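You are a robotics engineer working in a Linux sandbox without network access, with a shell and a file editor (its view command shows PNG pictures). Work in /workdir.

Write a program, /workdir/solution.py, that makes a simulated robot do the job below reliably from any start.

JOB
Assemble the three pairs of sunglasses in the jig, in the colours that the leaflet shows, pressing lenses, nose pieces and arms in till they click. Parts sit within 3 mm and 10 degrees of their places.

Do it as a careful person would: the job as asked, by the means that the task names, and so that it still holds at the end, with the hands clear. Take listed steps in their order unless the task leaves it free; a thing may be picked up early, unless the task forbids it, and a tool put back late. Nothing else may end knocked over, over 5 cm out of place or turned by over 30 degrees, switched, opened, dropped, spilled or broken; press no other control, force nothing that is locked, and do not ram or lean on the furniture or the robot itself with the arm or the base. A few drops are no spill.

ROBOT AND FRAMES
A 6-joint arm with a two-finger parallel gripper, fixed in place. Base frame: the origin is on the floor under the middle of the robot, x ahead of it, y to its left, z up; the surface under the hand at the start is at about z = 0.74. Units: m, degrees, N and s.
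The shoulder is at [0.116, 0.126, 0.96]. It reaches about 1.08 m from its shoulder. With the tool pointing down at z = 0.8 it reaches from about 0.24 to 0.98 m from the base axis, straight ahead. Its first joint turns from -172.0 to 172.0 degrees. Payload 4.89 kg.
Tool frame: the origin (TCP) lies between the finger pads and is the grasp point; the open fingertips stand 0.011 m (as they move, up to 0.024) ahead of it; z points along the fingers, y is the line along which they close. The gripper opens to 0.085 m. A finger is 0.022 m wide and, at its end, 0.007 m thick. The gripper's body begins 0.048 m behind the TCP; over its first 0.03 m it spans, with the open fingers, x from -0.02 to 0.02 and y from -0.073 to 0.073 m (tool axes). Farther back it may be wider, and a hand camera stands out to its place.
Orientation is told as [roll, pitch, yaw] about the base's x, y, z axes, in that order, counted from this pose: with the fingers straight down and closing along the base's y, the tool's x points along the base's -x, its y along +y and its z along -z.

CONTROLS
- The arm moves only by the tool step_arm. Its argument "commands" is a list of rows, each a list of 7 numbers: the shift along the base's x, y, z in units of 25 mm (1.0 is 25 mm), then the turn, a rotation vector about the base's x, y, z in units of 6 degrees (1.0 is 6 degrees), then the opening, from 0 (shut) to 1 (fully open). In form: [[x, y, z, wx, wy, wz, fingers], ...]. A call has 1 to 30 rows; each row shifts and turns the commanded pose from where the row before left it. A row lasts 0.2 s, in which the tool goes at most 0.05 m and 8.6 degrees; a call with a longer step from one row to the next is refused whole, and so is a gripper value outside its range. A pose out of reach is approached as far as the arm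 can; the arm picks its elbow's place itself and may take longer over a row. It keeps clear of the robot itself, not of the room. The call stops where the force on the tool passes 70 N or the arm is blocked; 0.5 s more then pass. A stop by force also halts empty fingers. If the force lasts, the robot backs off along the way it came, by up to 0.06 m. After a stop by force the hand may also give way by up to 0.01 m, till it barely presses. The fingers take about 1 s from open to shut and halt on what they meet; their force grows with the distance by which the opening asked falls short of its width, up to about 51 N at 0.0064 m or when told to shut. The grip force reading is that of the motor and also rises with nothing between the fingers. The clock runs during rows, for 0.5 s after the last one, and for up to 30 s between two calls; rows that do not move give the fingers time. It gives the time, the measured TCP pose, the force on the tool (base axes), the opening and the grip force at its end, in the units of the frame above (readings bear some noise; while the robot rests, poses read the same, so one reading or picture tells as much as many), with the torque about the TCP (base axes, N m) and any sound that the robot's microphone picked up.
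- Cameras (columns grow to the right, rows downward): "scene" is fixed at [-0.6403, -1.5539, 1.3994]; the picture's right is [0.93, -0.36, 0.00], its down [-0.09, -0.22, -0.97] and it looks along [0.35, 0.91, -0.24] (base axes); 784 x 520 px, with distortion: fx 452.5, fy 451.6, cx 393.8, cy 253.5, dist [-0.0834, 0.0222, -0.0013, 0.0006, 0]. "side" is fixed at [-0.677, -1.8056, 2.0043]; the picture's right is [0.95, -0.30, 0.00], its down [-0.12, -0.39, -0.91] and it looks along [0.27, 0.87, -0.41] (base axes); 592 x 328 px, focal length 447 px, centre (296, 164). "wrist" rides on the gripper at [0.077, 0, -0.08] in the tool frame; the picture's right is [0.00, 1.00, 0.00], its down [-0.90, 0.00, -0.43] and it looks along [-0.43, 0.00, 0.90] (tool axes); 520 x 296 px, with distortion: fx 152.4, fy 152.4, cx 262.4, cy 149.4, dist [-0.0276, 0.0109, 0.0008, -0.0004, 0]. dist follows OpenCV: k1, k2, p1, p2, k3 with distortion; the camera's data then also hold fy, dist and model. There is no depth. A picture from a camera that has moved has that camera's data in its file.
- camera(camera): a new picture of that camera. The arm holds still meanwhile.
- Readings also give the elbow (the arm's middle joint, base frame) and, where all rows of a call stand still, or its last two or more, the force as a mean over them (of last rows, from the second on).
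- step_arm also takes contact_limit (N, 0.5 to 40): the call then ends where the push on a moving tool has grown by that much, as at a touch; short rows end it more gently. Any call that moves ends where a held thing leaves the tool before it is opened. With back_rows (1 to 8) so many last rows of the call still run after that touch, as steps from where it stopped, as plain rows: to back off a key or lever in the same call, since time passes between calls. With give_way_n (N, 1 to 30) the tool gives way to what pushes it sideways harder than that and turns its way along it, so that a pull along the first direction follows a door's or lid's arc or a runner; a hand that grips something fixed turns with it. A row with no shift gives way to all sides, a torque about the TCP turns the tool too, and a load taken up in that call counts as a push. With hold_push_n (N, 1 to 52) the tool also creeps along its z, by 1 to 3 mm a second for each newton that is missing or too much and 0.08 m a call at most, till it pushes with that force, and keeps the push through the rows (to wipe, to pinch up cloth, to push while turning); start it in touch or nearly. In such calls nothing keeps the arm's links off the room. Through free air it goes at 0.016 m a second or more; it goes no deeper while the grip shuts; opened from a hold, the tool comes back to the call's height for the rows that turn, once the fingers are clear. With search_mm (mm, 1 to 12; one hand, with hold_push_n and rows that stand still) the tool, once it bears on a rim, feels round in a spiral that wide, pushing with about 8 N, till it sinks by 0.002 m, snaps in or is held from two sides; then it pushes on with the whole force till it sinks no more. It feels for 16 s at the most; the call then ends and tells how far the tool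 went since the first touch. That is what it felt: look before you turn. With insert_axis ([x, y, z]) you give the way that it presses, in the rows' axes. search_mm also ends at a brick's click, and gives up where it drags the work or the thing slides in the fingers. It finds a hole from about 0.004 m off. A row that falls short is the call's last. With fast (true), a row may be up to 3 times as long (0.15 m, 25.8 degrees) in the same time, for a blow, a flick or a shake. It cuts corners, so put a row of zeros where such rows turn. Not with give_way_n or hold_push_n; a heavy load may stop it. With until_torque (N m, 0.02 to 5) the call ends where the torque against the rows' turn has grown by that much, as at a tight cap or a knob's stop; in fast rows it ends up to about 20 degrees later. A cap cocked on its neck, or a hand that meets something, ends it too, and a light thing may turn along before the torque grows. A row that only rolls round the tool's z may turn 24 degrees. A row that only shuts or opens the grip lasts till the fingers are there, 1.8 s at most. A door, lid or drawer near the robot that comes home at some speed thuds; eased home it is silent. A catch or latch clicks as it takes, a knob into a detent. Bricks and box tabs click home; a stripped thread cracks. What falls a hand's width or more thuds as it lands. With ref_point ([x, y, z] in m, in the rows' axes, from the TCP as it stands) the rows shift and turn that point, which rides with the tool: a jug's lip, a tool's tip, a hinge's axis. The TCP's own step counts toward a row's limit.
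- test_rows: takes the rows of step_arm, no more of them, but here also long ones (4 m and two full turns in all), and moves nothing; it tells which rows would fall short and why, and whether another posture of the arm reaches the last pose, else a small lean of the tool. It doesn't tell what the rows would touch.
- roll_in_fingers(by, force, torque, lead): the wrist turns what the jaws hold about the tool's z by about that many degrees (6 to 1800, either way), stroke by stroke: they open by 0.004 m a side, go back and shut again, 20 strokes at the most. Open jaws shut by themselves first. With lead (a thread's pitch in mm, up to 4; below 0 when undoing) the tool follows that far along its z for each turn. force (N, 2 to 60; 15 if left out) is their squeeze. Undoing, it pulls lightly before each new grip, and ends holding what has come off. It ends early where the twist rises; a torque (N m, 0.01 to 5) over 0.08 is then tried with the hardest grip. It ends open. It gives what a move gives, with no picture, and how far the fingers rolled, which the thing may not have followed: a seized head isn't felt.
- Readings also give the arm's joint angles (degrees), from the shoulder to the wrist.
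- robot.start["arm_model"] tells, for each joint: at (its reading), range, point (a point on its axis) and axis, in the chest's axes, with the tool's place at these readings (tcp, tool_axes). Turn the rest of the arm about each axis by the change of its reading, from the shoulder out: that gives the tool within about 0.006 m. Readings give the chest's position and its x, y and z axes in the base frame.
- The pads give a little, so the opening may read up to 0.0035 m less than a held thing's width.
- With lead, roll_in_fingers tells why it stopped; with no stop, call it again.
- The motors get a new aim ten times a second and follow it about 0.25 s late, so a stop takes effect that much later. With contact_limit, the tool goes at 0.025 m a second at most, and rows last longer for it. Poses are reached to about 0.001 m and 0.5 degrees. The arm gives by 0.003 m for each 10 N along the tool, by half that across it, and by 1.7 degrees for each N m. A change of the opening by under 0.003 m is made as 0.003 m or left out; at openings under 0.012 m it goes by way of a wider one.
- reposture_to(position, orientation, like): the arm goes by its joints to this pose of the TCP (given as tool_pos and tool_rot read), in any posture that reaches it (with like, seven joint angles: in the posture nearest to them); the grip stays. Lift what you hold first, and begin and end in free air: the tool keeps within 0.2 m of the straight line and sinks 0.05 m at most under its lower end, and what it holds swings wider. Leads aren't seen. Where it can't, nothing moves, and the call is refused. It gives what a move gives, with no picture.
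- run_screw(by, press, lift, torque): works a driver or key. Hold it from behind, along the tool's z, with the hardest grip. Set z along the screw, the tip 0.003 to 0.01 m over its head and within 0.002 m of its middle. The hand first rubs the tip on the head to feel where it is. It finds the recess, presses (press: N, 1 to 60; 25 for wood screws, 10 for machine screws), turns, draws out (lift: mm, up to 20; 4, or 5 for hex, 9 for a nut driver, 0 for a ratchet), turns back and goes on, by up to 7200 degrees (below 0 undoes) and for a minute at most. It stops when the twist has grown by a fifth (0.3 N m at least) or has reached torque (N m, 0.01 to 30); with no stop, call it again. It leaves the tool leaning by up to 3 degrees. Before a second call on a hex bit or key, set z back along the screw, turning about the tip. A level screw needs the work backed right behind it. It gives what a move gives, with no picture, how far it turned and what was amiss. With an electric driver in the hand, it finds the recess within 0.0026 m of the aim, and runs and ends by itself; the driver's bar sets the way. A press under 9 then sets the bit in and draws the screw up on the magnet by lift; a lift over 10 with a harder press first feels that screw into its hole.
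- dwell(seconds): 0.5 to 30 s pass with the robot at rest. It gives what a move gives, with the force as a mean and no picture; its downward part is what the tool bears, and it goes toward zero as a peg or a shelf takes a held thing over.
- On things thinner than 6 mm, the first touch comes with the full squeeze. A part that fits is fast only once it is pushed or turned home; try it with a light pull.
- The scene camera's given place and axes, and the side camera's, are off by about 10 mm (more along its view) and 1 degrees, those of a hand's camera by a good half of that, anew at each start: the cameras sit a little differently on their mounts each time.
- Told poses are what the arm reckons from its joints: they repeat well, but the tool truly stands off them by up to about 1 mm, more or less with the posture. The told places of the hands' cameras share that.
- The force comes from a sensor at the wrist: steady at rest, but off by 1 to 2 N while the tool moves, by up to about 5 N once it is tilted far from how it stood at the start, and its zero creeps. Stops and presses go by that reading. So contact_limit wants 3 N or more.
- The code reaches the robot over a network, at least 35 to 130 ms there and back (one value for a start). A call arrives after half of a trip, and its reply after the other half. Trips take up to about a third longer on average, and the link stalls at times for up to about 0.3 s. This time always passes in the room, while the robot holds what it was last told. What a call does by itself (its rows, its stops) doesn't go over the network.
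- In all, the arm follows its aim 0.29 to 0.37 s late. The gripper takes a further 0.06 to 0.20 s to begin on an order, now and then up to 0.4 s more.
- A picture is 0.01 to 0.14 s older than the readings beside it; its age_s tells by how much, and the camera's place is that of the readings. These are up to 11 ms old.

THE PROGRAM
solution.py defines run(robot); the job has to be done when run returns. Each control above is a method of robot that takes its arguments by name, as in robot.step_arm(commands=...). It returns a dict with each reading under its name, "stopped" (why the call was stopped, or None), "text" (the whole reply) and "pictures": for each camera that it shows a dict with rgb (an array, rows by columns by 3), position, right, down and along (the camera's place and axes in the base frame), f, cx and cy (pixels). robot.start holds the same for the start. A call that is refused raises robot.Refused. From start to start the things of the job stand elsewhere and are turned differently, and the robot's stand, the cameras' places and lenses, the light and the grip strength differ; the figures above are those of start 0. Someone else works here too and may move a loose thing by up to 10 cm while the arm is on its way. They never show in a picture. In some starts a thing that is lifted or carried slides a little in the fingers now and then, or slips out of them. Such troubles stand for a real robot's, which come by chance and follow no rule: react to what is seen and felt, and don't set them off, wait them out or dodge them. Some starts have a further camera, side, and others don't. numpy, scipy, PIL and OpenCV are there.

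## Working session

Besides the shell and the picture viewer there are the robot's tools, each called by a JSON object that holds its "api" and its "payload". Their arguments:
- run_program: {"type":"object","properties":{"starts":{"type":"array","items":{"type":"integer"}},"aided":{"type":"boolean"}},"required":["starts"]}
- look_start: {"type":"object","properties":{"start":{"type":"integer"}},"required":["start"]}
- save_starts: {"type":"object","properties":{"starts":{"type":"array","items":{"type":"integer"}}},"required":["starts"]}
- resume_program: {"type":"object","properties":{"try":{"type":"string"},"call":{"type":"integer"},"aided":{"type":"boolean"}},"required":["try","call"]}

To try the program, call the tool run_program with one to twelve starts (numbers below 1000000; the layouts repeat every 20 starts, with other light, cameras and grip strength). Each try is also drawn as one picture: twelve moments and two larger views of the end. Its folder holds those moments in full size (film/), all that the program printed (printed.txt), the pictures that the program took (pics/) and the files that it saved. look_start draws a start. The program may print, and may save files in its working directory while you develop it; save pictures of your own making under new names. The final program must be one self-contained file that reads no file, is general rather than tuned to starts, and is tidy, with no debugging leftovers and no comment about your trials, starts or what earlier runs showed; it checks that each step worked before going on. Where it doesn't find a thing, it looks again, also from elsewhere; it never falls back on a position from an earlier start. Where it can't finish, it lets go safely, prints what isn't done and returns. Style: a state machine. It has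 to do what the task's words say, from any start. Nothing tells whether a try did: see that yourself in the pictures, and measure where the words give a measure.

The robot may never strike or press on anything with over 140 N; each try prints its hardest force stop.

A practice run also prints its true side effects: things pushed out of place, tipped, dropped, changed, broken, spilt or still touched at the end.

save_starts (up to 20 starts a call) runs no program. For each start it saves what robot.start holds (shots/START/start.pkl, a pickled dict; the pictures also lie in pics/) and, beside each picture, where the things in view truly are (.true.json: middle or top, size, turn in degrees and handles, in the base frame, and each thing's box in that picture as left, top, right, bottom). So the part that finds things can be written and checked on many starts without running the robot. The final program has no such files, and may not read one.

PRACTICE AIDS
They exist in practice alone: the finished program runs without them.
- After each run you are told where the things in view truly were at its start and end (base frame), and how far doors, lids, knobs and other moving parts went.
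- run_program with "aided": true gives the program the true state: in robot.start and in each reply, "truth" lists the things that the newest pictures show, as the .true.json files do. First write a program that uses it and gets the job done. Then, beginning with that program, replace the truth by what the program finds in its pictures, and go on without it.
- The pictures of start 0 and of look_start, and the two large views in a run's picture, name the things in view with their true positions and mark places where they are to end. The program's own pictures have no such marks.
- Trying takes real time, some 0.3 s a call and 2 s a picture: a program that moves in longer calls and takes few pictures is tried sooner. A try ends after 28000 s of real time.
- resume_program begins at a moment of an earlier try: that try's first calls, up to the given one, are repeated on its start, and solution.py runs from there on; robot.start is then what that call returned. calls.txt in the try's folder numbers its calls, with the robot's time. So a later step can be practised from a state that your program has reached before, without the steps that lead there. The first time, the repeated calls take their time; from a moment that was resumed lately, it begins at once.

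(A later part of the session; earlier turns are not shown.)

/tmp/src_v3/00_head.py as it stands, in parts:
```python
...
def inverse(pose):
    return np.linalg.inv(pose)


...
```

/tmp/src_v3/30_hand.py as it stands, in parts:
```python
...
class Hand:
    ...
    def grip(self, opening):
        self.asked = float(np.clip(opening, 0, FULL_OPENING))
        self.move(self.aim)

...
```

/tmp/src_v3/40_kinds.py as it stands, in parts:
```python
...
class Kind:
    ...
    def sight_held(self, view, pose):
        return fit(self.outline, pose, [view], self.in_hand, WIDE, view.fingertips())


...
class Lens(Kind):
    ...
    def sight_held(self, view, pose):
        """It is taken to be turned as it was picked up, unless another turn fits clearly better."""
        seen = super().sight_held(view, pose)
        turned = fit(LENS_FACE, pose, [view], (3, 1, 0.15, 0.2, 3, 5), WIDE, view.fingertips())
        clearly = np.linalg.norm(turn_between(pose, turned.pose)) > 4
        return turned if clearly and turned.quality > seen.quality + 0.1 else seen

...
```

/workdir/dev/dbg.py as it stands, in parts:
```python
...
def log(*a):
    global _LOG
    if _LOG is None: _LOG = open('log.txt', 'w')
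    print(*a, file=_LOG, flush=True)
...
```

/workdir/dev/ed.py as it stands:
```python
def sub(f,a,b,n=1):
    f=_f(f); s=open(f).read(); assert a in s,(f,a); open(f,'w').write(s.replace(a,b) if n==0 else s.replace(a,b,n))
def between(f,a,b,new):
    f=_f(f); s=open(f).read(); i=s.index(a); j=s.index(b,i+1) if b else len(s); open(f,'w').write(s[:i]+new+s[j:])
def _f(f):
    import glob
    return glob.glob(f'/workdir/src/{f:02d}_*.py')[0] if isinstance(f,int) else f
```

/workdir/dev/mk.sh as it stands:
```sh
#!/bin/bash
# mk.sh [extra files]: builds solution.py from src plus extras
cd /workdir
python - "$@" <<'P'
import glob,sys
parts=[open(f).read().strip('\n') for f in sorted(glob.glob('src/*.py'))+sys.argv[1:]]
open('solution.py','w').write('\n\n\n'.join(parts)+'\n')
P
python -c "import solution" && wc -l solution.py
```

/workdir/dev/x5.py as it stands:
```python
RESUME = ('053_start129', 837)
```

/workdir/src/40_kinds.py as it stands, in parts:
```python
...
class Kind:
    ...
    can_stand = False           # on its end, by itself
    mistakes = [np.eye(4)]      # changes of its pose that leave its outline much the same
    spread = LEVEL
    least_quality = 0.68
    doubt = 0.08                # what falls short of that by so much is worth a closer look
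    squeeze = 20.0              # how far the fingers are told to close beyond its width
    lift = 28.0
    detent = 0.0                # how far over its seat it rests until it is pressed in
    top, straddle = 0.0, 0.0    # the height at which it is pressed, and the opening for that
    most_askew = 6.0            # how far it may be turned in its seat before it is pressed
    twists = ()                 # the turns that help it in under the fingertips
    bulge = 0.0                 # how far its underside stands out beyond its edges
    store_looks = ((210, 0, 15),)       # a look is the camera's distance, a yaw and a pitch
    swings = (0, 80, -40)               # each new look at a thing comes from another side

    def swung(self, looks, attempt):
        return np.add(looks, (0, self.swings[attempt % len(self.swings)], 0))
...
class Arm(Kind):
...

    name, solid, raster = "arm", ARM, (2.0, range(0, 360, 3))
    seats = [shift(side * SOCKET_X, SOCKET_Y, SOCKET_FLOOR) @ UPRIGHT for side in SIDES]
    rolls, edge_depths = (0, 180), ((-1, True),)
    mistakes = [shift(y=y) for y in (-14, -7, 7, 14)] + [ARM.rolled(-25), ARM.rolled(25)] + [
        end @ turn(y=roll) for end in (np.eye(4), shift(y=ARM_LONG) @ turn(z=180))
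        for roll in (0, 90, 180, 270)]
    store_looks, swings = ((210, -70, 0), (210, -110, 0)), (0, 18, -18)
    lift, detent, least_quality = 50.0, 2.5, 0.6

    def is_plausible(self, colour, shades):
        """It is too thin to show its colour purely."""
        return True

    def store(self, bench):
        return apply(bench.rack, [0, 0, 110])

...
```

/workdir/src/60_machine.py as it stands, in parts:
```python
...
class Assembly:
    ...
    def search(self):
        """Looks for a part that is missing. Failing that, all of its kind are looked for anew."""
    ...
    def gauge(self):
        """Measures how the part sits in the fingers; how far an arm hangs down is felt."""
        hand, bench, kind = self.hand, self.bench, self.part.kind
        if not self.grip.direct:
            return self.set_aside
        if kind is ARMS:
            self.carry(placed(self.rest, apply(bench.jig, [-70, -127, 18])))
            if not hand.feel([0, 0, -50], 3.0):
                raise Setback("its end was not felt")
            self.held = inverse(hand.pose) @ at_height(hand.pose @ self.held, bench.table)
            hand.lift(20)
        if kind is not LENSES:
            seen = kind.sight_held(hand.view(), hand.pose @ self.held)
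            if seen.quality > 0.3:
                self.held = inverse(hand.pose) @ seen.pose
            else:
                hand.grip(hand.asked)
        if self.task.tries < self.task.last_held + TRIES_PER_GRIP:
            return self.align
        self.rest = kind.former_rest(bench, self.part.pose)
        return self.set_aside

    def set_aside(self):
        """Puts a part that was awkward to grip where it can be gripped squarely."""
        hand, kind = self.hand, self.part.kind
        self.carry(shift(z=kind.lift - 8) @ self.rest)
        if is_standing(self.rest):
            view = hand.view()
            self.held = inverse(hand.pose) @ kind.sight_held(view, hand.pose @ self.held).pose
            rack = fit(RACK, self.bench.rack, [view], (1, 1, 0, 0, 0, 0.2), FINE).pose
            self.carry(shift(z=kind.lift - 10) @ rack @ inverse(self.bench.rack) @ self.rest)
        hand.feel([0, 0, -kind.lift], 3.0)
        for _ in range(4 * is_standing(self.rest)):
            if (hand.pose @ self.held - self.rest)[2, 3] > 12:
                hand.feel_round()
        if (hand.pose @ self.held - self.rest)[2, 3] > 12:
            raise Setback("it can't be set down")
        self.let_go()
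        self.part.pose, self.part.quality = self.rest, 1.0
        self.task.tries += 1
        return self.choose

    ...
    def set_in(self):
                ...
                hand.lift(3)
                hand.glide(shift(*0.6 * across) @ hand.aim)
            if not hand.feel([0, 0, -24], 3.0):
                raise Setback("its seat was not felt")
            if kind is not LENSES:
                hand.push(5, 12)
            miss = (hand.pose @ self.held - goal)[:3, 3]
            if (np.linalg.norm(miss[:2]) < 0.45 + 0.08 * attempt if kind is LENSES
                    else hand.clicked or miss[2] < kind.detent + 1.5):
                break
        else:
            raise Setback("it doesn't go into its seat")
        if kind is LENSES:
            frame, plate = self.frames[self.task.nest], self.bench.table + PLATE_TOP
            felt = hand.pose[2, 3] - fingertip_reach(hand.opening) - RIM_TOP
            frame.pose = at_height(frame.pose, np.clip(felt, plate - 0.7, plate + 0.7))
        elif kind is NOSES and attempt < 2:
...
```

```bash
cd /workdir && export OMP_NUM_THREADS=1 OPENBLAS_NUM_THREADS=1 PYTHONPATH=$PYTHONPATH:dev:. && python - <<'E'
import glob,re,numpy as np,collections
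C=collections.defaultdict(list)
for f in glob.glob('runs/0[345]*/log.txt'):
    k=None
    for l in open(f):
        if l.startswith('['): m=re.search(r'set_in .*?(arm|nose|frame)',l); k=m and m[1]
        elif k and 'push (5, 12)' in l: C[k].append(float(l.split('miss')[1].strip(' []\n').split()[-1]))
for k,v in C.items(): print(k,sorted(collections.Counter(np.round(np.array(v)*2)/2).items(),key=lambda t:t[0]).__repr__().replace('np.float64',''))
E
cat > dev/t.py <<'E'
from ed import *
sub(40,"    top, straddle = 0.0, 0.0 ","    play = 1.5                  # how much higher still it may seem, having slid in the fingers\n    top, straddle = 0.0, 0.0 ")
sub(40,"lift, detent, least_quality = 50.0, 2.5, 0.6","lift, detent, play, least_quality = 50.0, 2.5, 4.0, 0.6")
sub(60,"miss[2] < kind.detent + 1.5):","miss[2] < kind.detent + kind.play):")
sub(60,'''            self.held = inverse(hand.pose) @ kind.sight_held(view, hand.pose @ self.held).pose
''','''            if not self.grip.direct:
                self.held = inverse(hand.pose) @ kind.sight_held(view, hand.pose @ self.held).pose
''')
E
python dev/t.py; echo "RESUME = ('056_start138', 912)" > dev/x5.py; dev/mk.sh dev/dbg.py dev/x5.py
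```

```text
frame [((-0.5), 12), ((0.0), 150), ((0.5), 26), ((1.0), 18), ((1.5), 9), ((2.0), 9), ((2.5), 2)]
nose [((-0.5), 3), ((-0.0), 1), ((0.5), 29), ((1.0), 133), ((1.5), 32), ((2.0), 5), ((3.5), 25), ((4.0), 134), ((4.5), 108), ((5.0), 25), ((5.5), 6), ((6.5), 1), ((7.0), 8), ((7.5), 2), ((14.0), 22), ((14.5), 6)]
arm [((0.0), 27), ((0.5), 33), ((1.0), 148), ((1.5), 172), ((2.0), 12), ((2.5), 2), ((3.0), 2), ((3.5), 1), ((4.5), 15), ((5.0), 14), ((5.5), 13), ((6.0), 16), ((6.5), 7), ((7.0), 11), ((7.5), 6), ((8.0), 57), ((8.5), 3), ((9.5), 1)]
2236 solution.py
```

{"api": "resume_program", "payload": {"try": "056_start138", "call": 912}}

```text
start 138: the program ran to its end; ended at 1957 s after 338 calls; force stops 0; side effects: none; picture: runs/057_start138/film.png
truly, at the start (base frame, m): black frame middle [0.617, 0.235, 0.747], turned -77.0 degrees; red frame middle [0.474, 0.213, 0.747], turned -34.0 degrees; white frame middle [0.745, 0.114, 0.747], turned -172.0 degrees; green lens middle [0.515, -0.222, 0.763], turned -90.0 degrees; green lens middle [0.6, -0.287, 0.763], turned -90.0 degrees; brown lens middle [0.511, -0.291, 0.763], turned -85.0 degrees; brown lens middle [0.685, -0.222, 0.763], turned -90.0 degrees; blue lens middle [0.574, -0.21, 0.757], turned -97.0 degrees; blue lens middle [0.685, -0.287, 0.763], turned -90.0 degrees; nose piece middle [0.469, -0.008, 0.745], turned 4.0 degrees; nose piece middle [0.654, 0.393, 0.745], turned 72.0 degrees; black arm middle [0.66, -0.411, 0.814], turned 0.0 degrees; black arm middle [0.54, -0.411, 0.814], turned 0.0 degrees; red arm middle [0.5, -0.411, 0.814], turned 0.0 degrees; red arm middle [0.62, -0.411, 0.814], turned 0.0 degrees; white arm middle [0.58, -0.411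, 0.814], turned 0.0 degrees
truly, at the end (base frame, m): black frame middle [0.69, -0.021, 0.757], turned -90.0 degrees; red frame middle [0.605, -0.021, 0.757], turned -89.0 degrees; white frame middle [0.519, -0.021, 0.757], turned -90.0 degrees; green lens middle [0.69, -0.055, 0.754], turned -89.0 degrees; green lens middle [0.69, 0.013, 0.754], turned -89.0 degrees; brown lens middle [0.604, 0.013, 0.754], turned -89.0 degrees; brown lens middle [0.606, -0.055, 0.754], turned -88.0 degrees; blue lens middle [0.519, -0.055, 0.754], turned -89.0 degrees; blue lens middle [0.519, 0.013, 0.754], turned -91.0 degrees; nose piece middle [0.693, -0.021, 0.76], turned -89.0 degrees; nose piece middle [0.608, -0.021, 0.76], turned -89.0 degrees; nose piece middle [0.522, -0.021, 0.76], turned -90.0 degrees; black arm middle [0.69, -0.087, 0.823], turned -90.0 degrees; black arm middle [0.69, 0.046, 0.823], turned -88.0 degrees; red arm middle [0.604, 0.046, 0.823], turned -89.0 degrees; red arm middle [0.606, -0.087, 0.823], turned -89.0 degrees
1457s gauge black arm of pair 3: a move was stopped: stopped in row 10: the held thing left the tool; t
All three pairs are assembled.
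```

```bash
cd /workdir && cat dev/mk.sh && awk 'length>100' src/*.py | wc -l && wc -l src/*.py && cat src/00_head.py src/10_shapes.py
```

```text
#!/bin/bash
# mk.sh [extra files]: builds solution.py from src plus extras
cd /workdir
python - "$@" <<'P'
import glob,sys
parts=[open(f).read().strip('\n') for f in sorted(glob.glob('src/*.py'))+sys.argv[1:]]
open('solution.py','w').write('\n\n\n'.join(parts)+'\n')
P
python -c "import solution" && wc -l solution.py
0
   101 src/00_head.py
   230 src/10_shapes.py
   315 src/20_vision.py
    65 src/25_fixtures.py
    37 src/27_leaflet.py
   173 src/30_hand.py
   395 src/40_kinds.py
   259 src/50_bench.py
   524 src/60_machine.py
  2099 total
"""Assembles three pairs of sunglasses in a jig, in the colours that the leaflet shows.

Lengths are in millimetres, angles in degrees and forces in newtons. A pose is a 4 x 4 matrix
in the robot's base frame. Everything is found with the wrist camera, by fitting the outlines
of simple solids to the edges in its pictures. The state machine is the class Assembly.
"""
import contextlib
import copy
import functools
import itertools
import re
from dataclasses import dataclass, field

import cv2
import numpy as np
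from scipy import ndimage
from scipy.optimize import linprog
from scipy.spatial.distance import cdist
from scipy.spatial.transform import Rotation


class Setback(Exception):
    """A step did not work out; the state machine decides how to go on."""


class NoRoom(Setback):
    """A move was not begun, as the hand would not get through."""


# ---------------------------------------------------------------- poses

def shift(x=0.0, y=0.0, z=0.0):
    pose = np.eye(4)
    pose[:3, 3] = x, y, z
    return pose


def turn(x=0.0, y=0.0, z=0.0):
    """The turn by a rotation vector."""
    pose = np.eye(4)
    pose[:3, :3] = cv2.Rodrigues(np.radians([x, y, z]))[0]
    return pose


def moved(pose, change):
    """The pose shifted and turned by six numbers, in its own axes."""
    return pose @ shift(*change[:3]) @ turn(*change[3:6])


def inverse(pose):
    return np.linalg.inv(pose)


def apply(pose, points):
    return np.asarray(points, float) @ pose[:3, :3].T + pose[:3, 3]


def place_of(pose):
    return pose[:3, 3].copy()


def placed(pose, place):
    """The same orientation at another place."""
    return shift(*(place - pose[:3, 3])) @ pose


def at_height(pose, z):
    return shift(z=z - pose[2, 3]) @ pose


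def yaw_of(pose):
    return np.degrees(np.arctan2(-pose[0, 1], pose[1, 1]))


def tilt_of(pose):
    return np.degrees(np.arccos(min(1.0, abs(pose[2, 2]))))


def turn_between(start, end):
    """The rotation vector, in base axes, that leads from one orientation to the other."""
    return Rotation.from_matrix(end[:3, :3] @ start[:3, :3].T).as_rotvec(degrees=True)


def apart(one, other):
    """The level distance between two poses."""
    return np.linalg.norm(one[:2, 3] - other[:2, 3])


def wrapped(angle, period=360.0):
    return (angle + period / 2) % period - period / 2


def unit(vectors):
    return vectors / (np.linalg.norm(vectors, axis=-1, keepdims=True) + 1e-9)


def downward(x, y, z, yaw=0.0, pitch=0.0):
    """A tool pose with the fingers down; a negative pitch swings them away from the camera."""
    return shift(x, y, z) @ turn(z=yaw) @ turn(y=180 + pitch)


# ---------------------------------------------------------------- shapes of the parts

def rectangle(x0, x1, y0, y1):
    return np.array([[x0, y0], [x1, y0], [x1, y1], [x0, y1]], float)


def oval(half_x, half_y, x=0.0, y=0.0, power=2.0):
    angle = np.linspace(0, 2 * np.pi, 72, endpoint=False)
    cos, sin = np.cos(angle), np.sin(angle)
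    radius = (abs(cos / half_x) ** power + abs(sin / half_y) ** power) ** (-1 / power)
    return np.c_[x + radius * cos, y + radius * sin]


def along_outline(outline, spacing):
    """Evenly spaced points on a closed outline, and its direction at each."""
    sides = np.roll(outline, -1, axis=0) - outline
    ends = np.cumsum(np.linalg.norm(sides, axis=1))
    way = np.arange(spacing / 2, ends[-1], spacing)
    side = np.searchsorted(ends, way)
    direction = unit(sides)[side]
    return outline[side] + sides[side] - direction * (ends[side] - way)[:, None], direction


class Solid:
    """A part made of upright prisms that stand on z = floor.

    Each layer is (outline, height). Later layers replace earlier ones, so height 0 cuts a hole.
    With crisp_top, the edges of the top face show even where they lie before the part itself.
    """

    RAY_STEPS = np.r_[np.arange(0.1, 2, 0.2), np.arange(2, 8, 0.6), np.arange(8, 40, 1.5)]

    def __init__(self, layers, spacing, floor=0.0, cell=0.1, crisp_top=False):
        corners = np.vstack([outline for outline, _ in layers])
        self.origin, self.cell, self.floor = corners.min(0) - 1, cell, floor
        self.radius = np.linalg.norm(corners, axis=1).max()
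        self.face = floor + layers[0][1]
        self.middle = np.r_[corners.min(0) + corners.max(0), floor + self.face] / 2
        columns, rows = ((corners.max(0) + 1 - self.origin) / cell).astype(int)
        self.heights = np.zeros((rows, columns), np.float32)
        for outline, height in layers:
            cells = np.round((outline - self.origin) / cell).astype(np.int32)
            cv2.fillPoly(self.heights, [cells], float(height))
        points, directions = [], []
        for outline, _ in layers:
            xy, direction = along_outline(outline, spacing)
            across = direction[:, ::-1] * [3 * cell, -3 * cell]
            low, high = np.sort([self.height_at(xy + across), self.height_at(xy - across)], axis=0)
            for level in (low, high):
                points.append(np.c_[xy, floor + level][high > low])
                directions.append(np.c_[direction, 0 * level][high > low])
        self.points, self.directions = np.vstack(points), np.vstack(directions)
        self.crisp = crisp_top & (self.points[:, 2] > self.points[:, 2].max() - 0.1)
        every = int(spacing / cell)
        inner = ndimage.minimum_filter(self.heights, int(1.6 / cell))[::every, ::every]
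        self.body = np.c_[self.origin + np.argwhere(inner)[:, ::-1] * every * cell,
                          floor + inner[inner > 0] / 2]

    def beyond(self, y):
        """The same solid, with only what lies beyond a y showing."""
        part, kept = copy.copy(self), self.points[:, 1] > y
        part.points, part.directions = self.points[kept], self.directions[kept]
        part.crisp, part.body = self.crisp[kept], self.body[self.body[:, 1] > y]
        return part

    def rolled(self, angle):
        """The change of pose that turns it about the y through its middle."""
        return shift(*self.middle) @ turn(y=angle) @ shift(*-self.middle)

    def height_at(self, xy):
        cells = np.round((xy - self.origin) / self.cell).astype(int)
        rows, columns = self.heights.shape
        return self.heights[cells[..., 1].clip(0, rows - 1), cells[..., 0].clip(0, columns - 1)]

    def contains(self, points):
        level = points[..., 2] - self.floor
        return (level > 0) & (level < self.height_at(points[..., :2]))

    def blocks(self, starts, rays):
        """Whether each ray, leaving its start, runs through the solid."""
        return self.contains(starts[:, None] + rays[:, None] * self.RAY_STEPS[:, None]).any(1)

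    def on_outline(self, rays):
        """Which of the edge points lie on the solid's outline as seen along their rays."""
        across = unit(np.cross(rays, self.directions)) * 3 * self.cell
        one, other = (self.blocks(side, rays) | self.blocks(side, -rays)
                      for side in (self.points + across, self.points - across))
        return one != other

    def edges_from(self, eye):
        """The edge points, with their directions, that stand out as seen from the eye."""
        rays = unit(eye - self.points)
        shown = self.on_outline(rays) | (self.crisp & (rays[:, 2] > 0.3))
        return self.points[shown], self.directions[shown]

    @functools.cache
    def plan(self, roll):
        """Its edges as seen from above, around its middle, when it is rolled about its y."""
        points, directions = self.edges_from(apply(turn(y=-roll), [0, 0, 1e5]))
        return apply(turn(y=roll), points - self.middle), apply(turn(y=roll), directions)


class NoseShape(Solid):
    """A ring with two pads, which point along -y; the origin lies under the ring's hole.

    It is small and may lie any way up, so all its creases and the shades of its faces count.
    """

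    ALL_ROUND = [way for way in itertools.product((-1, 0, 1), repeat=3) if any(way)]

    def __init__(self):
        under, over = self.section(2.7, -20.2, 2.8), self.section(4.0, -19.4, 2.1)
        super().__init__(under, 0.8)
        top, shares = Solid(over, 0.8), np.linspace(0.05, 0.95, 11)
        ends = [np.vstack([left[:3], right[:3], ring[:37:6]])
                for (ring, _), (left, _), (right, _), _ in (under, over)]
        ribs = np.array([[*low + share * (high - low), share * NOSE_HIGH]
                         for low, high in zip(*ends) for share in shares])
        lower, upper = self.points[:, 2] == 0, top.points[:, 2] > 0
        self.points = np.vstack([self.points[lower], top.points[upper], ribs])
        self.directions = np.vstack([self.directions[lower], top.directions[upper],
                                     0 * ribs + [0, 0, 1]])
        self.crisp = (self.directions[:, 2] == 0) | (self.points[:, 1] < -1)
        grid = self.middle + 0.4 * np.stack(np.mgrid[-18:19, -35:36, -14:15], -1)
        inside = self.contains(grid)
        inward = np.stack(np.gradient(ndimage.gaussian_filter(1.0 * inside, 1.2)), -1)
        skin = ndimage.binary_dilation(inside) & ~inside
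        self.skin, self.normals = grid[skin][::5], -unit(inward[skin][::5])
        self.openness = np.array([self.exposure(way) for way in self.ALL_ROUND]).T

    def section(self, gap, end, hole):
        return [(oval(5.9, 5.9), NOSE_HIGH),
                *((rectangle(side * gap, side * 6.3, end, -4), NOSE_HIGH) for side in SIDES),
                (oval(hole, hole), 0)]

    def contains(self, points):
        """The pads are thicker and the hole is wider at the bottom; that tells which way is up."""
        x, y, z = np.moveaxis(points, -1, 0)
        ring = (np.hypot(x, y) < 5.9) & (np.hypot(x, y) > np.maximum(2.1, 2.8 - z / 2))
        pads = (abs(x) < 6.3) & (abs(x) > 2.7 + z / 7) & (y < -4) & (y > z / 11 - 20.2)
        return (ring | pads) & (z > 0) & (z < NOSE_HIGH)

    def bearing(self, eye):
        return tuple(np.round(5 * unit(eye - self.middle)))

    @functools.cache
    def exposure(self, way):
        """How squarely each point of its skin lies open to a direction."""
        ray = unit(np.array(way))
        return np.maximum(self.normals @ ray, 0) * ~self.blocks(self.skin, ray[None])

    def shades(self, up):
        """How much light from above reaches each point of its skin."""
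        return self.openness @ np.maximum(unit(np.array(self.ALL_ROUND)) @ up + 0.5, 0)

    @functools.cache
    def edges_along(self, way):
        rays = unit(np.array([way]))
        creases = self.crisp & ~self.blocks(self.points + 5 * self.cell * rays, rays)
        shown = (self.on_outline(rays) | creases) & (abs(self.directions @ rays[0]) < 0.75)
        return self.points[shown], self.directions[shown]

    def edges_from(self, eye):
        return self.edges_along(self.bearing(eye))


class Edge:
    """A single straight edge, which can be fitted like a solid."""

    def __init__(self, start, end):
        self.points = np.linspace(start, end, 7)

    def edges_from(self, eye):
        return self.points, unit(np.gradient(self.points, axis=0))


SIDES = (-1, 1)
TABLE_ABOUT = 740.0
LENS_POWER = 3.0            # lenses and rims are superellipses
LENS_LONG, LENS_SHORT = 50.0, 38.0
LENS_EDGE, LENS_UNDER, LENS_OVER = 1.3, 1.3, 1.4    # edge thickness; faces from its middle
RIM_X, RIM_TOP, LEDGE_TOP, LENS_SEAT = 34.0, 4.5, 1.8, 3.6
PEG_Y, PEG_TOP, PEG_WIDTH = 10.0, 10.5, 4.0
SOCKET_X, SOCKET_Y, SOCKET_TOP, SOCKET_FLOOR = 67.0, 8.0, 12.9, 4.3
NOSE_WIDTH, NOSE_LONG, NOSE_HIGH = 12.4, 25.2, 9.0
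ARM_THICK, ARM_LONG = 4.0, 136.5
PLATE_TOP, BOARD_TOP, POST_TOP, RACK_TOP, SLOT_FLOOR = 10.0, 8.0, 22.0, 40.0, 5.0

# A frame lies on its front; x runs from lens to lens, y towards the brow.
FRAME = Solid([(rectangle(-9, 9, 5, 15), RIM_TOP), (oval(2, 2, 0, PEG_Y), PEG_TOP)]
              + [layer for side in SIDES for layer in (
                  (oval(29.5, 23.5, side * RIM_X, power=LENS_POWER), RIM_TOP),
                  (oval(25.5, 19.5, side * RIM_X, power=LENS_POWER), LEDGE_TOP),
                  (oval(22.6, 16.6, side * RIM_X, power=LENS_POWER), 0),
                  (rectangle(-5, 5, -7, 7) + [side * SOCKET_X, SOCKET_Y], SOCKET_TOP))], 2.0)
LENS_OUTLINE = oval(LENS_LONG / 2, LENS_SHORT / 2, power=LENS_POWER)
LENS = Solid([(LENS_OUTLINE, LENS_EDGE)], 1.5, floor=-LENS_EDGE / 2)
LENS_FACE = Solid([(LENS_OUTLINE, 0.2)], 1.5, floor=LENS_EDGE / 2 - 0.2)    # what shows its tint
NOSE = NoseShape()
# An arm's origin is the end of its tenon; y runs along it and its hook bends towards x.
ARM = Solid([(np.array([[4, 0], [4, 8.5], [6, 8.5], [3.6, 100.6], [12.7, 122.8], [22.6, ARM_LONG],
                        [15.6, ARM_LONG], [3.5, 122.8], [-3.6, 100.6], [-6, 8.5], [-4, 8.5],
                        [-4, 0]]), ARM_THICK)], 1.5, floor=-ARM_THICK / 2)
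RACKED_ARM, ARM_HOOK = ARM.beyond(RACK_TOP), ARM.beyond(108)
SHOULDERS = [Edge((side * 6, 8.5, -0.6), (side * 6, 8.5, 0.6)) for side in SIDES]
UPRIGHT = turn(z=-90) @ turn(x=90)      # stands an arm up, its hook towards -y

# The fixtures' origins lie on the table, under their middles; x runs along them.
PLATE = Solid([(rectangle(-124, 124, -89, 89), PLATE_TOP)], 4.0, cell=0.4)
NESTS = [shift(x, 0, PLATE_TOP) @ turn(z=-90) for x in (-85, 0, 85)]
LOCATORS = Solid([(outline + nest[:2, 3], height)
                  for nest in NESTS for side in SIDES
                  for chamfer, height in ((0, 1.7), (2, 3.8))
                  for outline in (rectangle(24.2 + chamfer, 29.4, side * 26, side * 42),
                                  rectangle(-24.2 - chamfer, -29.4, side * 26, side * 42),
                                  rectangle(0, 16, side * (72.4 + chamfer), side * 77.6))],
                 2.0, floor=PLATE_TOP)
BOARD = Solid([(rectangle(-114, 114, -69.5, 69.5), BOARD_TOP)], 4.0, cell=0.4)
POST = Solid([(oval(12, 12), POST_TOP)], 1.5, floor=-POST_TOP)
POST_ROWS = (32.5, -32.5)
POSTS = [shift(x, y, POST_TOP) for y in POST_ROWS for x in (-85, 0, 85)]
RACK = Solid([(rectangle(-115.3, 115.3, -16.1, 16.1), RACK_TOP)], 4.0, cell=0.4)
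FULL_RACK = Solid([(rectangle(-128, 128, -8, 8), SLOT_FLOOR + ARM_LONG)], 4.0, cell=0.4)
SLOTS = [shift(x, 0, SLOT_FLOOR) @ turn(z=yaw) @ UPRIGHT
         for x in range(-100, 101, 40) for yaw in (0, 180)]

# The leaflet's origin is its middle; x runs up the page and y to the reader's left.
LEAFLET = Solid([(rectangle(-147, 147, -210, 210), 0.5)], 6.0, floor=-0.5, cell=0.5, crisp_top=True)
STAND = Solid([(rectangle(-152, 150, -212, 212), 150)], 6.0, floor=-147, cell=0.5)
ON_STAND = shift(z=5.5) @ turn(y=-60) @ shift(x=147)
```

```bash
cd /workdir && cat src/60_machine.py
```

```text
# ---------------------------------------------------------------- the state machine

TRIES = 20                  # for each part, and for getting ready
TRIES_PER_GRIP = 2          # after that, the part is set down and gripped anew
SEARCHES = 3
NUDGES = 12
PRESS_FORCE = 54.0
SLIDING_FORCE = 21.0        # a nose piece that is pushed harder slides in the fingers
HOVER, REST_HOVER = 14.0, 20.0
INSPECTION_LOOKS = (260, 0, -5), (260, -70, -5)


@dataclass(eq=False)
class Task:
    kind: Kind
    colour: str
    nest: int
    seat: np.ndarray        # in the axes of the frame
    tries: int = 0
    last_held: int = 0      # the try in which its part was last in the fingers
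    vain_searches: int = 0
    put_off: int = 0
    nudges: int = 0
    misses: list = field(default_factory=list)      # the grips that have not got hold of it
    fitted: Part = None
    done: bool = False

    def __str__(self):
        return f"{self.colour} {self.kind.name} of pair {self.nest + 1}".strip()

    def lenience(self):
        """More while its part is missing, and less while what seems to be it can't be gripped."""
        return 0.06 * self.vain_searches or -0.04 * np.clip(self.tries - self.last_held - 4, 0, 3)

    def candidates(self, parts):
        return [part for part in parts
                if not part.fitted and (part.kind, part.colour()) == (self.kind, self.colour)]


class Assembly:
    """Each state is a method that does one step, checks it and returns the next state.

    Getting ready:  survey -> calibrate -> take_stock -> read_leaflet -> choose
    Each part:      choose -> locate -> plan -> pick -> gauge -> align -> set_in -> check -> choose
    No click yet:   set_in -> review -> (nudge -> review) -> press -> check
    Missing part:   choose -> search -> choose
    Awkward part:   plan -> put_off or rake -> choose; gauge -> set_aside -> choose
    Any Setback:    recover -> gauge, put_back or choose
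    At the end:     choose -> inspect -> finish
    """

    def __init__(self, robot):
        self.robot, self.hand = robot, Hand(robot)
        self.bench = Bench(self.hand)
        self.tasks, self.frames, self.false_starts = [], {}, 0
        self.task = self.part = self.grip = self.held = self.seat = self.rest = self.lost_at = None
        self.stuck = False

    def run(self):
        state = self.survey
        while state:
            try:
                state = state()
            except (Setback, self.robot.Refused) as trouble:
                print(f"{self.task or state.__name__}: {trouble}")
                state = self.finish if state == self.recover else self.recover

    # ---- getting ready

    def survey(self):
        """Finds the jig from high above, with the camera's mount as it is told."""
        hand, bench = self.hand, self.bench
        hand.asked, height = FULL_OPENING, bench.table + 280 + 15 * self.false_starts
        hand.glide(at_height(hand.aim, height))
        for x, y in itertools.product((560, 680), (-50, -300, 200)):
            hand.glide(downward(x, y, height))
            seen = sight_jig(hand.view(), bench.table)
            if seen.quality > 0.5:
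                bench.jig = shift(*seen.pose[:2, 3], bench.table) @ turn(z=yaw_of(seen.pose))
                return self.calibrate
        raise Setback("the jig is not to be seen")

    def calibrate(self):
        """Views the empty jig from all sides and feels its height."""
        hand, bench, views = self.hand, self.bench, []
        hand.glide(at_height(bench.jig @ downward(-40, 0, 0), hand.aim[2, 3]))
        for x, z, yaw, pitch in ((-70, 90, -150, 0), (-20, 80, -90, 0), (-40, 90, 0, -25),
                                 (-40, 110, 0, 20), (-70, 90, 125, 0), (-20, 80, 75, 0),
                                 (-40, 70, 0, 0)):
            hand.glide(bench.jig @ downward(x, 0, z, yaw, pitch))
            views.append(hand.view())
        hand.grip(0)
        hand.glide(bench.jig @ pinch((-42, 0, PLATE_TOP + 12), 0, 0, 0))
        if not hand.feel([0, 0, -24]):
            raise Setback("the jig was not felt")
        bench.table = hand.pose[2, 3] - fingertip_reach(0) - PLATE_TOP
        hand.lift(50)
        correction, seen = calibrate(views, at_height(bench.jig, bench.table))
        if seen.quality < max(0.75 - 0.03 * self.false_starts, 0.6):
            raise Setback("the pictures of the jig don't agree")
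        hand.correction, bench.jig = correction, seen.pose
        hand.mount = inverse(views[-1].tool) @ views[-1].pose
        bench.grey = colour_at(apply(bench.jig, PLATE.body), views)
        return self.take_stock

    def take_stock(self):
        """Finds the leaflet, the table's edge, the rack, the lens board and all the parts."""
        hand, bench, views = self.hand, self.bench, []
        hand.asked = FULL_OPENING
        for pose in ((-40, -40, 220, 0, -45), (-10, 60, 200, -15, -40), (-60, 380, 250),
                     (-45, -200, 250), (-45, -300, 250)):
            hand.glide(bench.jig @ shift(-10 * self.false_starts) @ downward(*pose))
            views.append(hand.view())
        seen = [sight_leaflet(views[1::-1], bench.jig), sight_fixture(BOARD, views[3:], bench.jig),
                sight_fixture(RACK, views[3:], bench.jig)]
        if min(sighting.quality for sighting in seen) < 0.45:
            raise Setback("the leaflet, the lens board or the rack is not to be seen")
        bench.leaflet, bench.board, bench.rack = (sighting.pose for sighting in seen)
        bench.left_edge = left_edge(views[2], bench.jig)
        for kind in (ARMS, LENSES, FRAMES, NOSES):
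            bench.seek(kind, lambda parts: len(parts) >= len(NESTS) * len(kind.seats))
        return self.read_leaflet

    def read_leaflet(self):
        """Reads each pair's colours, and lists the work in the leaflet's order."""
        bench = self.bench
        view = bench.view_of(apply(bench.leaflet @ DRAWING_ON_PAGE, [15, 0, 0]),
                             125 + 8 * self.false_starts, yaw_of(bench.leaflet), -35)
        colours = read_colours(bench.leaflet, view)
        for kind, nest in itertools.product(KINDS, reversed(range(len(NESTS)))):
            colour = next((name for name in colours[nest] if name in kind.palette), "")
            self.tasks += [Task(kind, colour, nest, seat) for seat in kind.seats]
        return self.choose

    # ---- one part

    def open_tasks(self):
        return [task for task in self.tasks
                if not task.done and task.tries < TRIES and task.vain_searches < SEARCHES
                and (task.kind is FRAMES or task.nest in self.frames)]

    def supplied(self, task, parts):
        """Whether there are parts for a task and for all that are like it."""
        like = [other for other in self.open_tasks()
                if (other.kind, other.colour) == (task.kind, task.colour)]
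        return len(task.candidates(parts)) >= len(like)

    def rank(self, part):
        """What has fallen onto the jig is taken first; the rack is emptied from its near end."""
        if part.is_racked():
            return part.pose[0, 3] + 1000 * (part.quality < part.kind.least_quality)
        return tilt_of(part.pose) / 100 - part.quality - 10 * self.bench.is_on_jig(part)

    def choose(self):
        """Takes the kinds in their order; a part for which there was no room waits for its like."""
        tasks, parts = self.open_tasks(), self.bench.parts
        if not tasks:
            return self.inspect
        self.task = min(tasks, key=lambda task: (
            KINDS.index(task.kind), self.supplied(task, parts), -task.vain_searches, task.put_off,
            min(map(self.rank, task.candidates(parts)), default=0)))
        self.bench.lenience = self.task.lenience()
        return self.locate if self.supplied(self.task, parts) else self.search

    def search(self):
        """Looks for a part that is missing. Failing that, all of its kind are looked for anew."""
        bench, task = self.bench, self.task
        task.tries += 1
        if not bench.seek(task.kind, lambda parts: self.supplied(task, parts),
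                          task.vain_searches, self.lost_at):
            print(f"{task}: it is not to be found")
            task.vain_searches += 1
            bench.forget([part for part in bench.loose(task.kind) if not part.is_racked()])
        return self.choose

    def locate(self):
        """Looks closely at the handiest part."""
        likely = min(self.task.candidates(self.bench.parts), key=self.rank)
        self.lost_at = likely.middle()
        seen = self.task.candidates(self.bench.look_again(likely, self.task.tries))
        if not seen:
            raise Setback("it is no longer where it was")
        self.part = min(seen, key=self.rank)
        return self.plan

    def frame_pose(self):
        frame = self.frames.get(self.task.nest)
        return frame.pose if frame else self.bench.jig @ NESTS[self.task.nest]

    def plan(self):
        """Chooses the best grip for which there is room, both here and where the part goes."""
        hand, bench, part, task = self.hand, self.bench, self.part, self.task
        bench.forget([task.fitted])
        rests = [rest for rest in part.kind.rests(bench, part) if bench.vacant(part, rest)]
        grips = {grip: grip.cost + hand.strain(part.pose @ grip.tool)
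                 + 4 * sum(map(grip.resembles, task.misses))
                 for grip in part.kind.grips(part.pose)}
        least = np.inf
        for grip in sorted(grips, key=grips.get):
            if grips[grip] < least and bench.can_take(part, grip):
                if part.kind is NOSES and bench.is_on_jig(part):    # a slant may not show there
                    grip.direct = False
                goals = ([self.frame_pose() @ task.seat] if grip.direct
                         else [part.kind.lying(rest, grip.lie) for rest in rests])
                for goal, yaw in itertools.product(goals, part.kind.symmetries):
                    leave = goal @ turn(z=yaw) @ grip.tool
                    above = shift(z=HOVER if grip.direct else REST_HOVER) @ leave
                    if (grips[grip] + hand.strain(leave) < least and hand.reaches(leave)
                            and bench.clear(above, grip.opening, 6.0, part)):
                        least, self.grip = grips[grip] + hand.strain(leave), grip
                        self.seat, self.rest = task.seat @ turn(z=yaw), goal @ turn(z=yaw)
        if least < np.inf:
            return self.pick
        print(f"{task}: there is no room to grip it")
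        task.put_off, task.tries, part.quality = task.put_off + 1, task.tries + 1, part.quality / 2
        return self.put_off if task.put_off % 2 or part.is_racked() else self.rake

    def put_off(self):
        """Makes sure of what is in the way of a part, and turns to others first."""
        for other in list(self.bench.parts):
            distance = min(apart(other.pose, self.part.pose), apart(other.pose, self.frame_pose()))
            if other is not self.part and not other.fitted and distance < 90:
                self.bench.look_again(other, self.task.put_off)
        return self.choose

    def rake(self):
        """Drags a part that can't be gripped towards open ground, under the shut fingertips."""
        hand, bench, part, solid = self.hand, self.bench, self.part, self.part.kind.solid
        top = apply(part.pose, solid.body) + [0, 0, (solid.face - solid.floor) / 2]
        spots = top[np.linalg.norm(top - top.mean(0), axis=1).argsort()][::1 + len(top) // 12]
        ways = bench.ways_out(part)[:6]
        for way, spot, yaw in itertools.product(ways, spots, range(-135, 91, 45)):
            onto = pinch(spot, yaw, 0, 0)
            if all(hand.reaches(pose) and bench.clear(pose, 0, 0.3, part)
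                   for pose in hand.path(onto, shift(*way) @ onto, 8.0)):
                hand.grip(0)
                bench.travel(shift(z=25) @ onto)
                hand.feel([0, 0, -30], 3.0)
                hand.wipe(way)
                hand.back_off(25)
                part.pose = shift(*0.7 * way) @ part.pose
                break
        return self.choose

    def pick(self):
        hand, part, grip = self.hand, self.part, self.grip
        self.lost_at = part.middle()
        hand.asked = max(grip.opening + 16, 30)
        self.bench.travel(part.pose @ grip.tool @ shift(z=-part.kind.lift))
        if not part.is_racked():
            seen = fit(part.kind.solid, part.pose, [hand.view()], STEADY, CLOSE)
            if seen.quality < 0.55 * part.quality:
                raise Setback("it is no longer where it was")
            part.pose = seen.pose
        take = part.pose @ grip.tool
        self.task.misses.append(grip.tool)
        hand.asked = grip.opening
        hand.glide(take @ shift(z=14 - part.kind.lift))
        touched = hand.feel((take @ shift(z=6.0 * grip.grounded) - hand.aim)[:3, 3], 4.0)
        if touched and (inverse(take) @ hand.pose)[2, 3] < -1.8:
            raise Setback("the fingers met something on the way in")
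        hand.grip(grip.width - part.kind.squeeze)
        if not hand.holds(grip.width):
            raise Setback("the fingers missed it")
        held = inverse(hand.pose) @ part.pose
        self.held = shift(y=-(held @ grip.tool)[1, 3]) @ held @ turn(*grip.twist)
        self.stuck = False
        hand.lift(part.kind.lift)
        self.make_sure_it_is_held()
        self.task.misses.pop()
        self.task.last_held = self.task.tries
        return self.gauge

    def carry(self, goal):
        """Brings the held part to a pose."""
        self.make_sure_it_is_held()
        self.bench.travel(goal @ inverse(self.held), self.part, self.held)
        self.make_sure_it_is_held()

    def make_sure_it_is_held(self):
        if not self.hand.holds(self.grip.width):
            raise Setback("it slipped out of the fingers")

    def gauge(self):
        """Measures how the part sits in the fingers; how far an arm hangs down is felt."""
        hand, bench, kind = self.hand, self.bench, self.part.kind
        if not self.grip.direct:
            return self.set_aside
        if kind is ARMS:
            self.carry(placed(self.rest, apply(bench.jig, [-70, -127, 18])))
            if not hand.feel([0, 0, -50], 3.0):
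                raise Setback("its end was not felt")
            self.held = inverse(hand.pose) @ at_height(hand.pose @ self.held, bench.table)
            hand.lift(20)
        if kind is not LENSES:
            seen = kind.sight_held(hand.view(), hand.pose @ self.held)
            if seen.quality > 0.3:
                self.held = inverse(hand.pose) @ seen.pose
            else:
                hand.grip(hand.asked)
        if self.task.tries < self.task.last_held + TRIES_PER_GRIP:
            return self.align
        self.rest = kind.former_rest(bench, self.part.pose)
        return self.set_aside

    def set_aside(self):
        """Puts a part that was awkward to grip where it can be gripped squarely."""
        hand, kind = self.hand, self.part.kind
        self.carry(shift(z=kind.lift - 8) @ self.rest)
        if is_standing(self.rest):
            view = hand.view()
            if not self.grip.direct:
                self.held = inverse(hand.pose) @ kind.sight_held(view, hand.pose @ self.held).pose
            rack = fit(RACK, self.bench.rack, [view], (1, 1, 0, 0, 0, 0.2), FINE).pose
            self.carry(shift(z=kind.lift - 10) @ rack @ inverse(self.bench.rack) @ self.rest)
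        hand.feel([0, 0, -kind.lift], 3.0)
        for _ in range(4 * is_standing(self.rest)):
            if (hand.pose @ self.held - self.rest)[2, 3] > 12:
                hand.feel_round()
        if (hand.pose @ self.held - self.rest)[2, 3] > 12:
            raise Setback("it can't be set down")
        self.let_go()
        self.part.pose, self.part.quality = self.rest, 1.0
        self.task.tries += 1
        return self.choose

    def let_go(self):
        self.part.pose, self.held = self.hand.pose @ self.held, None
        self.lost_at = self.part.middle()
        self.hand.grip(max(self.grip.width + 6, 14))
        self.hand.glide(self.hand.aim @ shift(z=-self.part.kind.lift), 15.0)

    def plainest(self, view):
        """The view in which the part shows best over the jig: for a lens, that of its tint."""
        if self.part.kind is not LENSES:
            return view
        grey, plastic = self.bench.grey, PLASTICS[self.frames[self.task.nest].colour()]
        return view.tinted(grey * TINTS[self.part.colour()], [grey, grey * plastic])

    def align(self):
        """Holds the part over its seat, and measures both in one picture."""
        hand, kind, frame = self.hand, self.part.kind, self.frames.get(self.task.nest)
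        self.carry(shift(z=HOVER + 4 * (kind is ARMS)) @ self.frame_pose() @ self.seat)
        view = hand.view()
        if kind in (FRAMES, LENSES):
            seen = kind.sight_held(self.plainest(view), hand.pose @ self.held)
            self.held = inverse(hand.pose) @ seen.pose
        view.cover(apply(hand.pose @ self.held, kind.solid.points))
        if frame:
            for part in self.bench.parts:
                if part.fitted and part.kind is not FRAMES:
                    view.cover(apply(part.pose, part.kind.solid.points))
            nest = at_height(self.bench.jig @ NESTS[self.task.nest], frame.pose[2, 3])
            below = fit(FRAME, nest, [view], LEVEL, CLOSE)
            frame.pose = below.pose if below.quality > 0.4 else frame.pose
        else:
            below = fit(LOCATORS, self.bench.jig, [view], (1, 1, 0, 0, 0, 0.2), FINE)
            self.bench.jig = below.pose if below.quality > 0.3 else self.bench.jig
        return self.set_in

    def set_in(self):
        """Lowers the part until it touches, trying beside that spot while it doesn't go in."""
        hand, kind = self.hand, self.part.kind
        goal, hand.clicked = self.frame_pose() @ self.seat, False
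        beside = [(0, 0, 0)] * (7 if kind is LENSES else 2)
        if kind is not LENSES:
            beside += [apply(turn(z=angle), [radius, 0, 0])
                       for radius in (1.3, 2.6) for angle in (0, 180, 60, 240, 120, 300)]
        hand.glide(at_height(goal @ inverse(self.held), hand.aim[2, 3] - 4))
        for attempt, offset in enumerate(beside):
            if attempt:
                across = (shift(*offset) @ goal - hand.pose @ self.held)[:2, 3]
                hand.lift(3)
                hand.glide(shift(*0.6 * across) @ hand.aim)
            if not hand.feel([0, 0, -24], 3.0):
                raise Setback("its seat was not felt")
            if kind is not LENSES:
                hand.push(5, 12)
            miss = (hand.pose @ self.held - goal)[:3, 3]
            if (np.linalg.norm(miss[:2]) < 0.45 + 0.08 * attempt if kind is LENSES
                    else hand.clicked or miss[2] < kind.detent + kind.play):
                break
        else:
            raise Setback("it doesn't go into its seat")
        if kind is LENSES:
            frame, plate = self.frames[self.task.nest], self.bench.table + PLATE_TOP
            felt = hand.pose[2, 3] - fingertip_reach(hand.opening) - RIM_TOP
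            frame.pose = at_height(frame.pose, np.clip(felt, plate - 0.7, plate + 0.7))
        elif kind is NOSES and attempt < 2:
            hand.push(SLIDING_FORCE, miss[2] + 0.6)
        elif kind is ARMS:
            hand.push(min(PRESS_FORCE, 30 + 4 * self.task.tries), 6)
            if not hand.clicked:
                raise Setback("it didn't click")
        self.let_go()
        return self.check if hand.clicked or kind is FRAMES else self.review

    def review(self):
        """Sees how the part has come to lie, for it may be pressed only if it lies in its seat."""
        hand, part, kind = self.hand, self.part, self.part.kind
        raised = shift(z=kind.detent) @ self.frame_pose() @ self.seat
        if kind is LENSES:
            hand.asked = 60
            hand.glide(raised @ self.grip.tool @ shift(z=-30))
            view = self.plainest(hand.view())
            guesses = [raised] + leading(search(LENS_FACE, view, raised, (25, 25), *kind.raster), 2)
            seen = best_fit(LENS_FACE, guesses, [view], LEVEL, WIDE)
        else:
            views = [self.bench.view_of(place_of(raised), *look)
                     for look in kind.close_looks(raised)]
            guesses = [raised @ turn(z=yaw) for yaw in range(-36, 37, 6)]
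            seen = best_fit(NOSE, guesses, views, (1, 1, 1, 1, 1, 5), FINE)
        askew = wrapped(yaw_of(seen.pose) - yaw_of(raised), 360 / len(kind.symmetries))
        part.pose = placed(raised @ turn(z=askew), place_of(seen.pose))
        if apart(part.pose, raised) < 3 and abs(askew) < kind.most_askew and not self.stuck:
            return self.press
        if kind is not LENSES or seen.quality < 0.3 or self.task.nudges >= NUDGES:
            raise Setback("it doesn't lie in its seat")
        return self.nudge

    def nudge(self):
        """Draws a lens home by its overhanging edge, or turns it under two fingertips."""
        hand, pose, goal = self.hand, self.part.pose, self.frame_pose() @ self.seat
        self.task.nudges, self.stuck = self.task.nudges + 1, False
        spot, outward = LENSES.overhang(inverse(goal) @ pose)
        way = (apply(goal, spot) - apply(pose, spot)) * [1, 1, 0]
        ways = [(pose @ pinch(spot + [0, 0, 8], outward + yaw, 10 * side, 0, -11 * side), 0,
                 shift(*way + 1.5 * unit(way))) for yaw, side in ((0, 1), (180, -1))]
        ways += [(pose @ pinch((0, 0, 8), yaw, 0, LENSES.straddle), LENSES.straddle,
                  at_height(goal, pose[2, 3]) @ inverse(pose)) for yaw in (90, -90)]
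        mostly_turned = abs(wrapped(yaw_of(pose) - yaw_of(goal))) > 3 * apart(pose, goal)
        if mostly_turned != (self.task.nudges % 3 == 0):    # each third time, the other way
            ways.reverse()
        for onto, opening, stroke in ways:
            if (self.bench.clear(onto, opening, 0.3, self.part)
                    and hand.reaches(onto) and hand.reaches(stroke @ onto)
                    and abs(hand.wrist_roll(stroke @ onto) - hand.wrist_roll(onto)) < 180):
                hand.grip(opening)
                hand.glide(shift(z=10) @ onto)
                hand.feel([0, 0, -22], 3.0)
                hand.move(shift(z=-1.6) @ hand.aim)
                hand.move(stroke @ hand.aim, 1.5)
                hand.back_off(14)
                break
        return self.review

    def press(self):
        """Presses with the fingertips till it clicks, unless the part is felt to lie too high."""
        hand, kind = self.hand, self.part.kind
        onto = min((self.frame_pose() @ self.seat @ pinch((0, 0, kind.top), yaw, 0, kind.straddle)
                    for yaw in (90, -90)), key=lambda pose: abs(hand.wrist_roll(pose)))
        hand.grip(kind.straddle)
        self.bench.travel(shift(z=18) @ onto)
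        hand.feel([0, 0, -22], 3.0)
        if (hand.pose - onto)[2, 3] < kind.detent + 1.5:
            hand.push(min(PRESS_FORCE, 36 + 6 * self.task.nudges), 5, kind.twists)
        hand.back_off(20)
        self.stuck = not hand.clicked
        return self.review if self.stuck else self.check

    def check(self):
        """A part that has clicked is home; a frame doesn't click, and must be seen in its nest."""
        task, part, pose = self.task, self.part, self.frame_pose() @ self.seat
        if part.kind is FRAMES:
            self.hand.grip(50)
            seen = fit(FRAME, pose, [self.hand.view()], STEADY, FINE)
            if seen.quality < 0.4 or apart(seen.pose, pose) > 2:
                raise Setback("it doesn't lie in its nest")
            self.frames[task.nest], pose = part, seen.pose
        part.pose, part.fitted, task.fitted, task.done = pose, True, part, True
        self.lost_at = None
        return self.choose

    # ---- setbacks and the end

    def recover(self):
        """Gets the hand free, and goes on with the part if it is still held."""
        hand = self.hand
        if self.task is None:
            self.false_starts += 1
            hand.back_off(30)
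            return self.survey if self.false_starts < TRIES and not self.tasks else self.finish
        self.task.tries += 1
        if self.held is not None and hand.holds(self.grip.width):
            hand.back_off(HOVER)
            return self.gauge if self.task.tries < TRIES else self.put_back
        if self.held is not None:
            self.lost_at = place_of(at_height(hand.pose, self.bench.table))
            self.bench.forget([self.part])
            self.held = None
        hand.grip(hand.opening + 6)
        hand.back_off(30)
        return self.choose

    def put_back(self):
        """Gives up on the held part, and sets it down where it was taken or else straight below."""
        with contextlib.suppress(Setback):
            self.carry(shift(z=self.part.kind.lift) @ self.part.pose)
        self.hand.feel([0, 0, self.bench.table - self.hand.pose[2, 3]])
        self.let_go()
        return self.choose

    def inspect(self):
        """Looks the finished pairs over, and goes back for any part that is not in its place."""
        self.task, bench = None, self.bench
        views = [bench.view_of(apply(bench.jig, [0, 0, 40]), *look) for look in INSPECTION_LOOKS]
        for task in self.tasks:
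            fits = (fit(task.kind.solid, task.fitted.pose, [view], STEADY, FINE) for view in views)
            if task.done and all(seen.quality < 0.3 for seen in fits):
                print(f"{task}: it is not in its place")
                task.done, task.tries = False, task.tries + 1
        return self.choose if self.open_tasks() else self.finish

    def finish(self):
        self.hand.back_off(max(0, self.bench.table + 280 - self.hand.pose[2, 3]))
        undone = [str(task) for task in self.tasks if not task.done]
        if self.tasks and not undone:
            print("All three pairs are assembled.")
        else:
            print("Not done:", ", ".join(undone) or "the whole job")


def run(robot):
    Assembly(robot).run()
```

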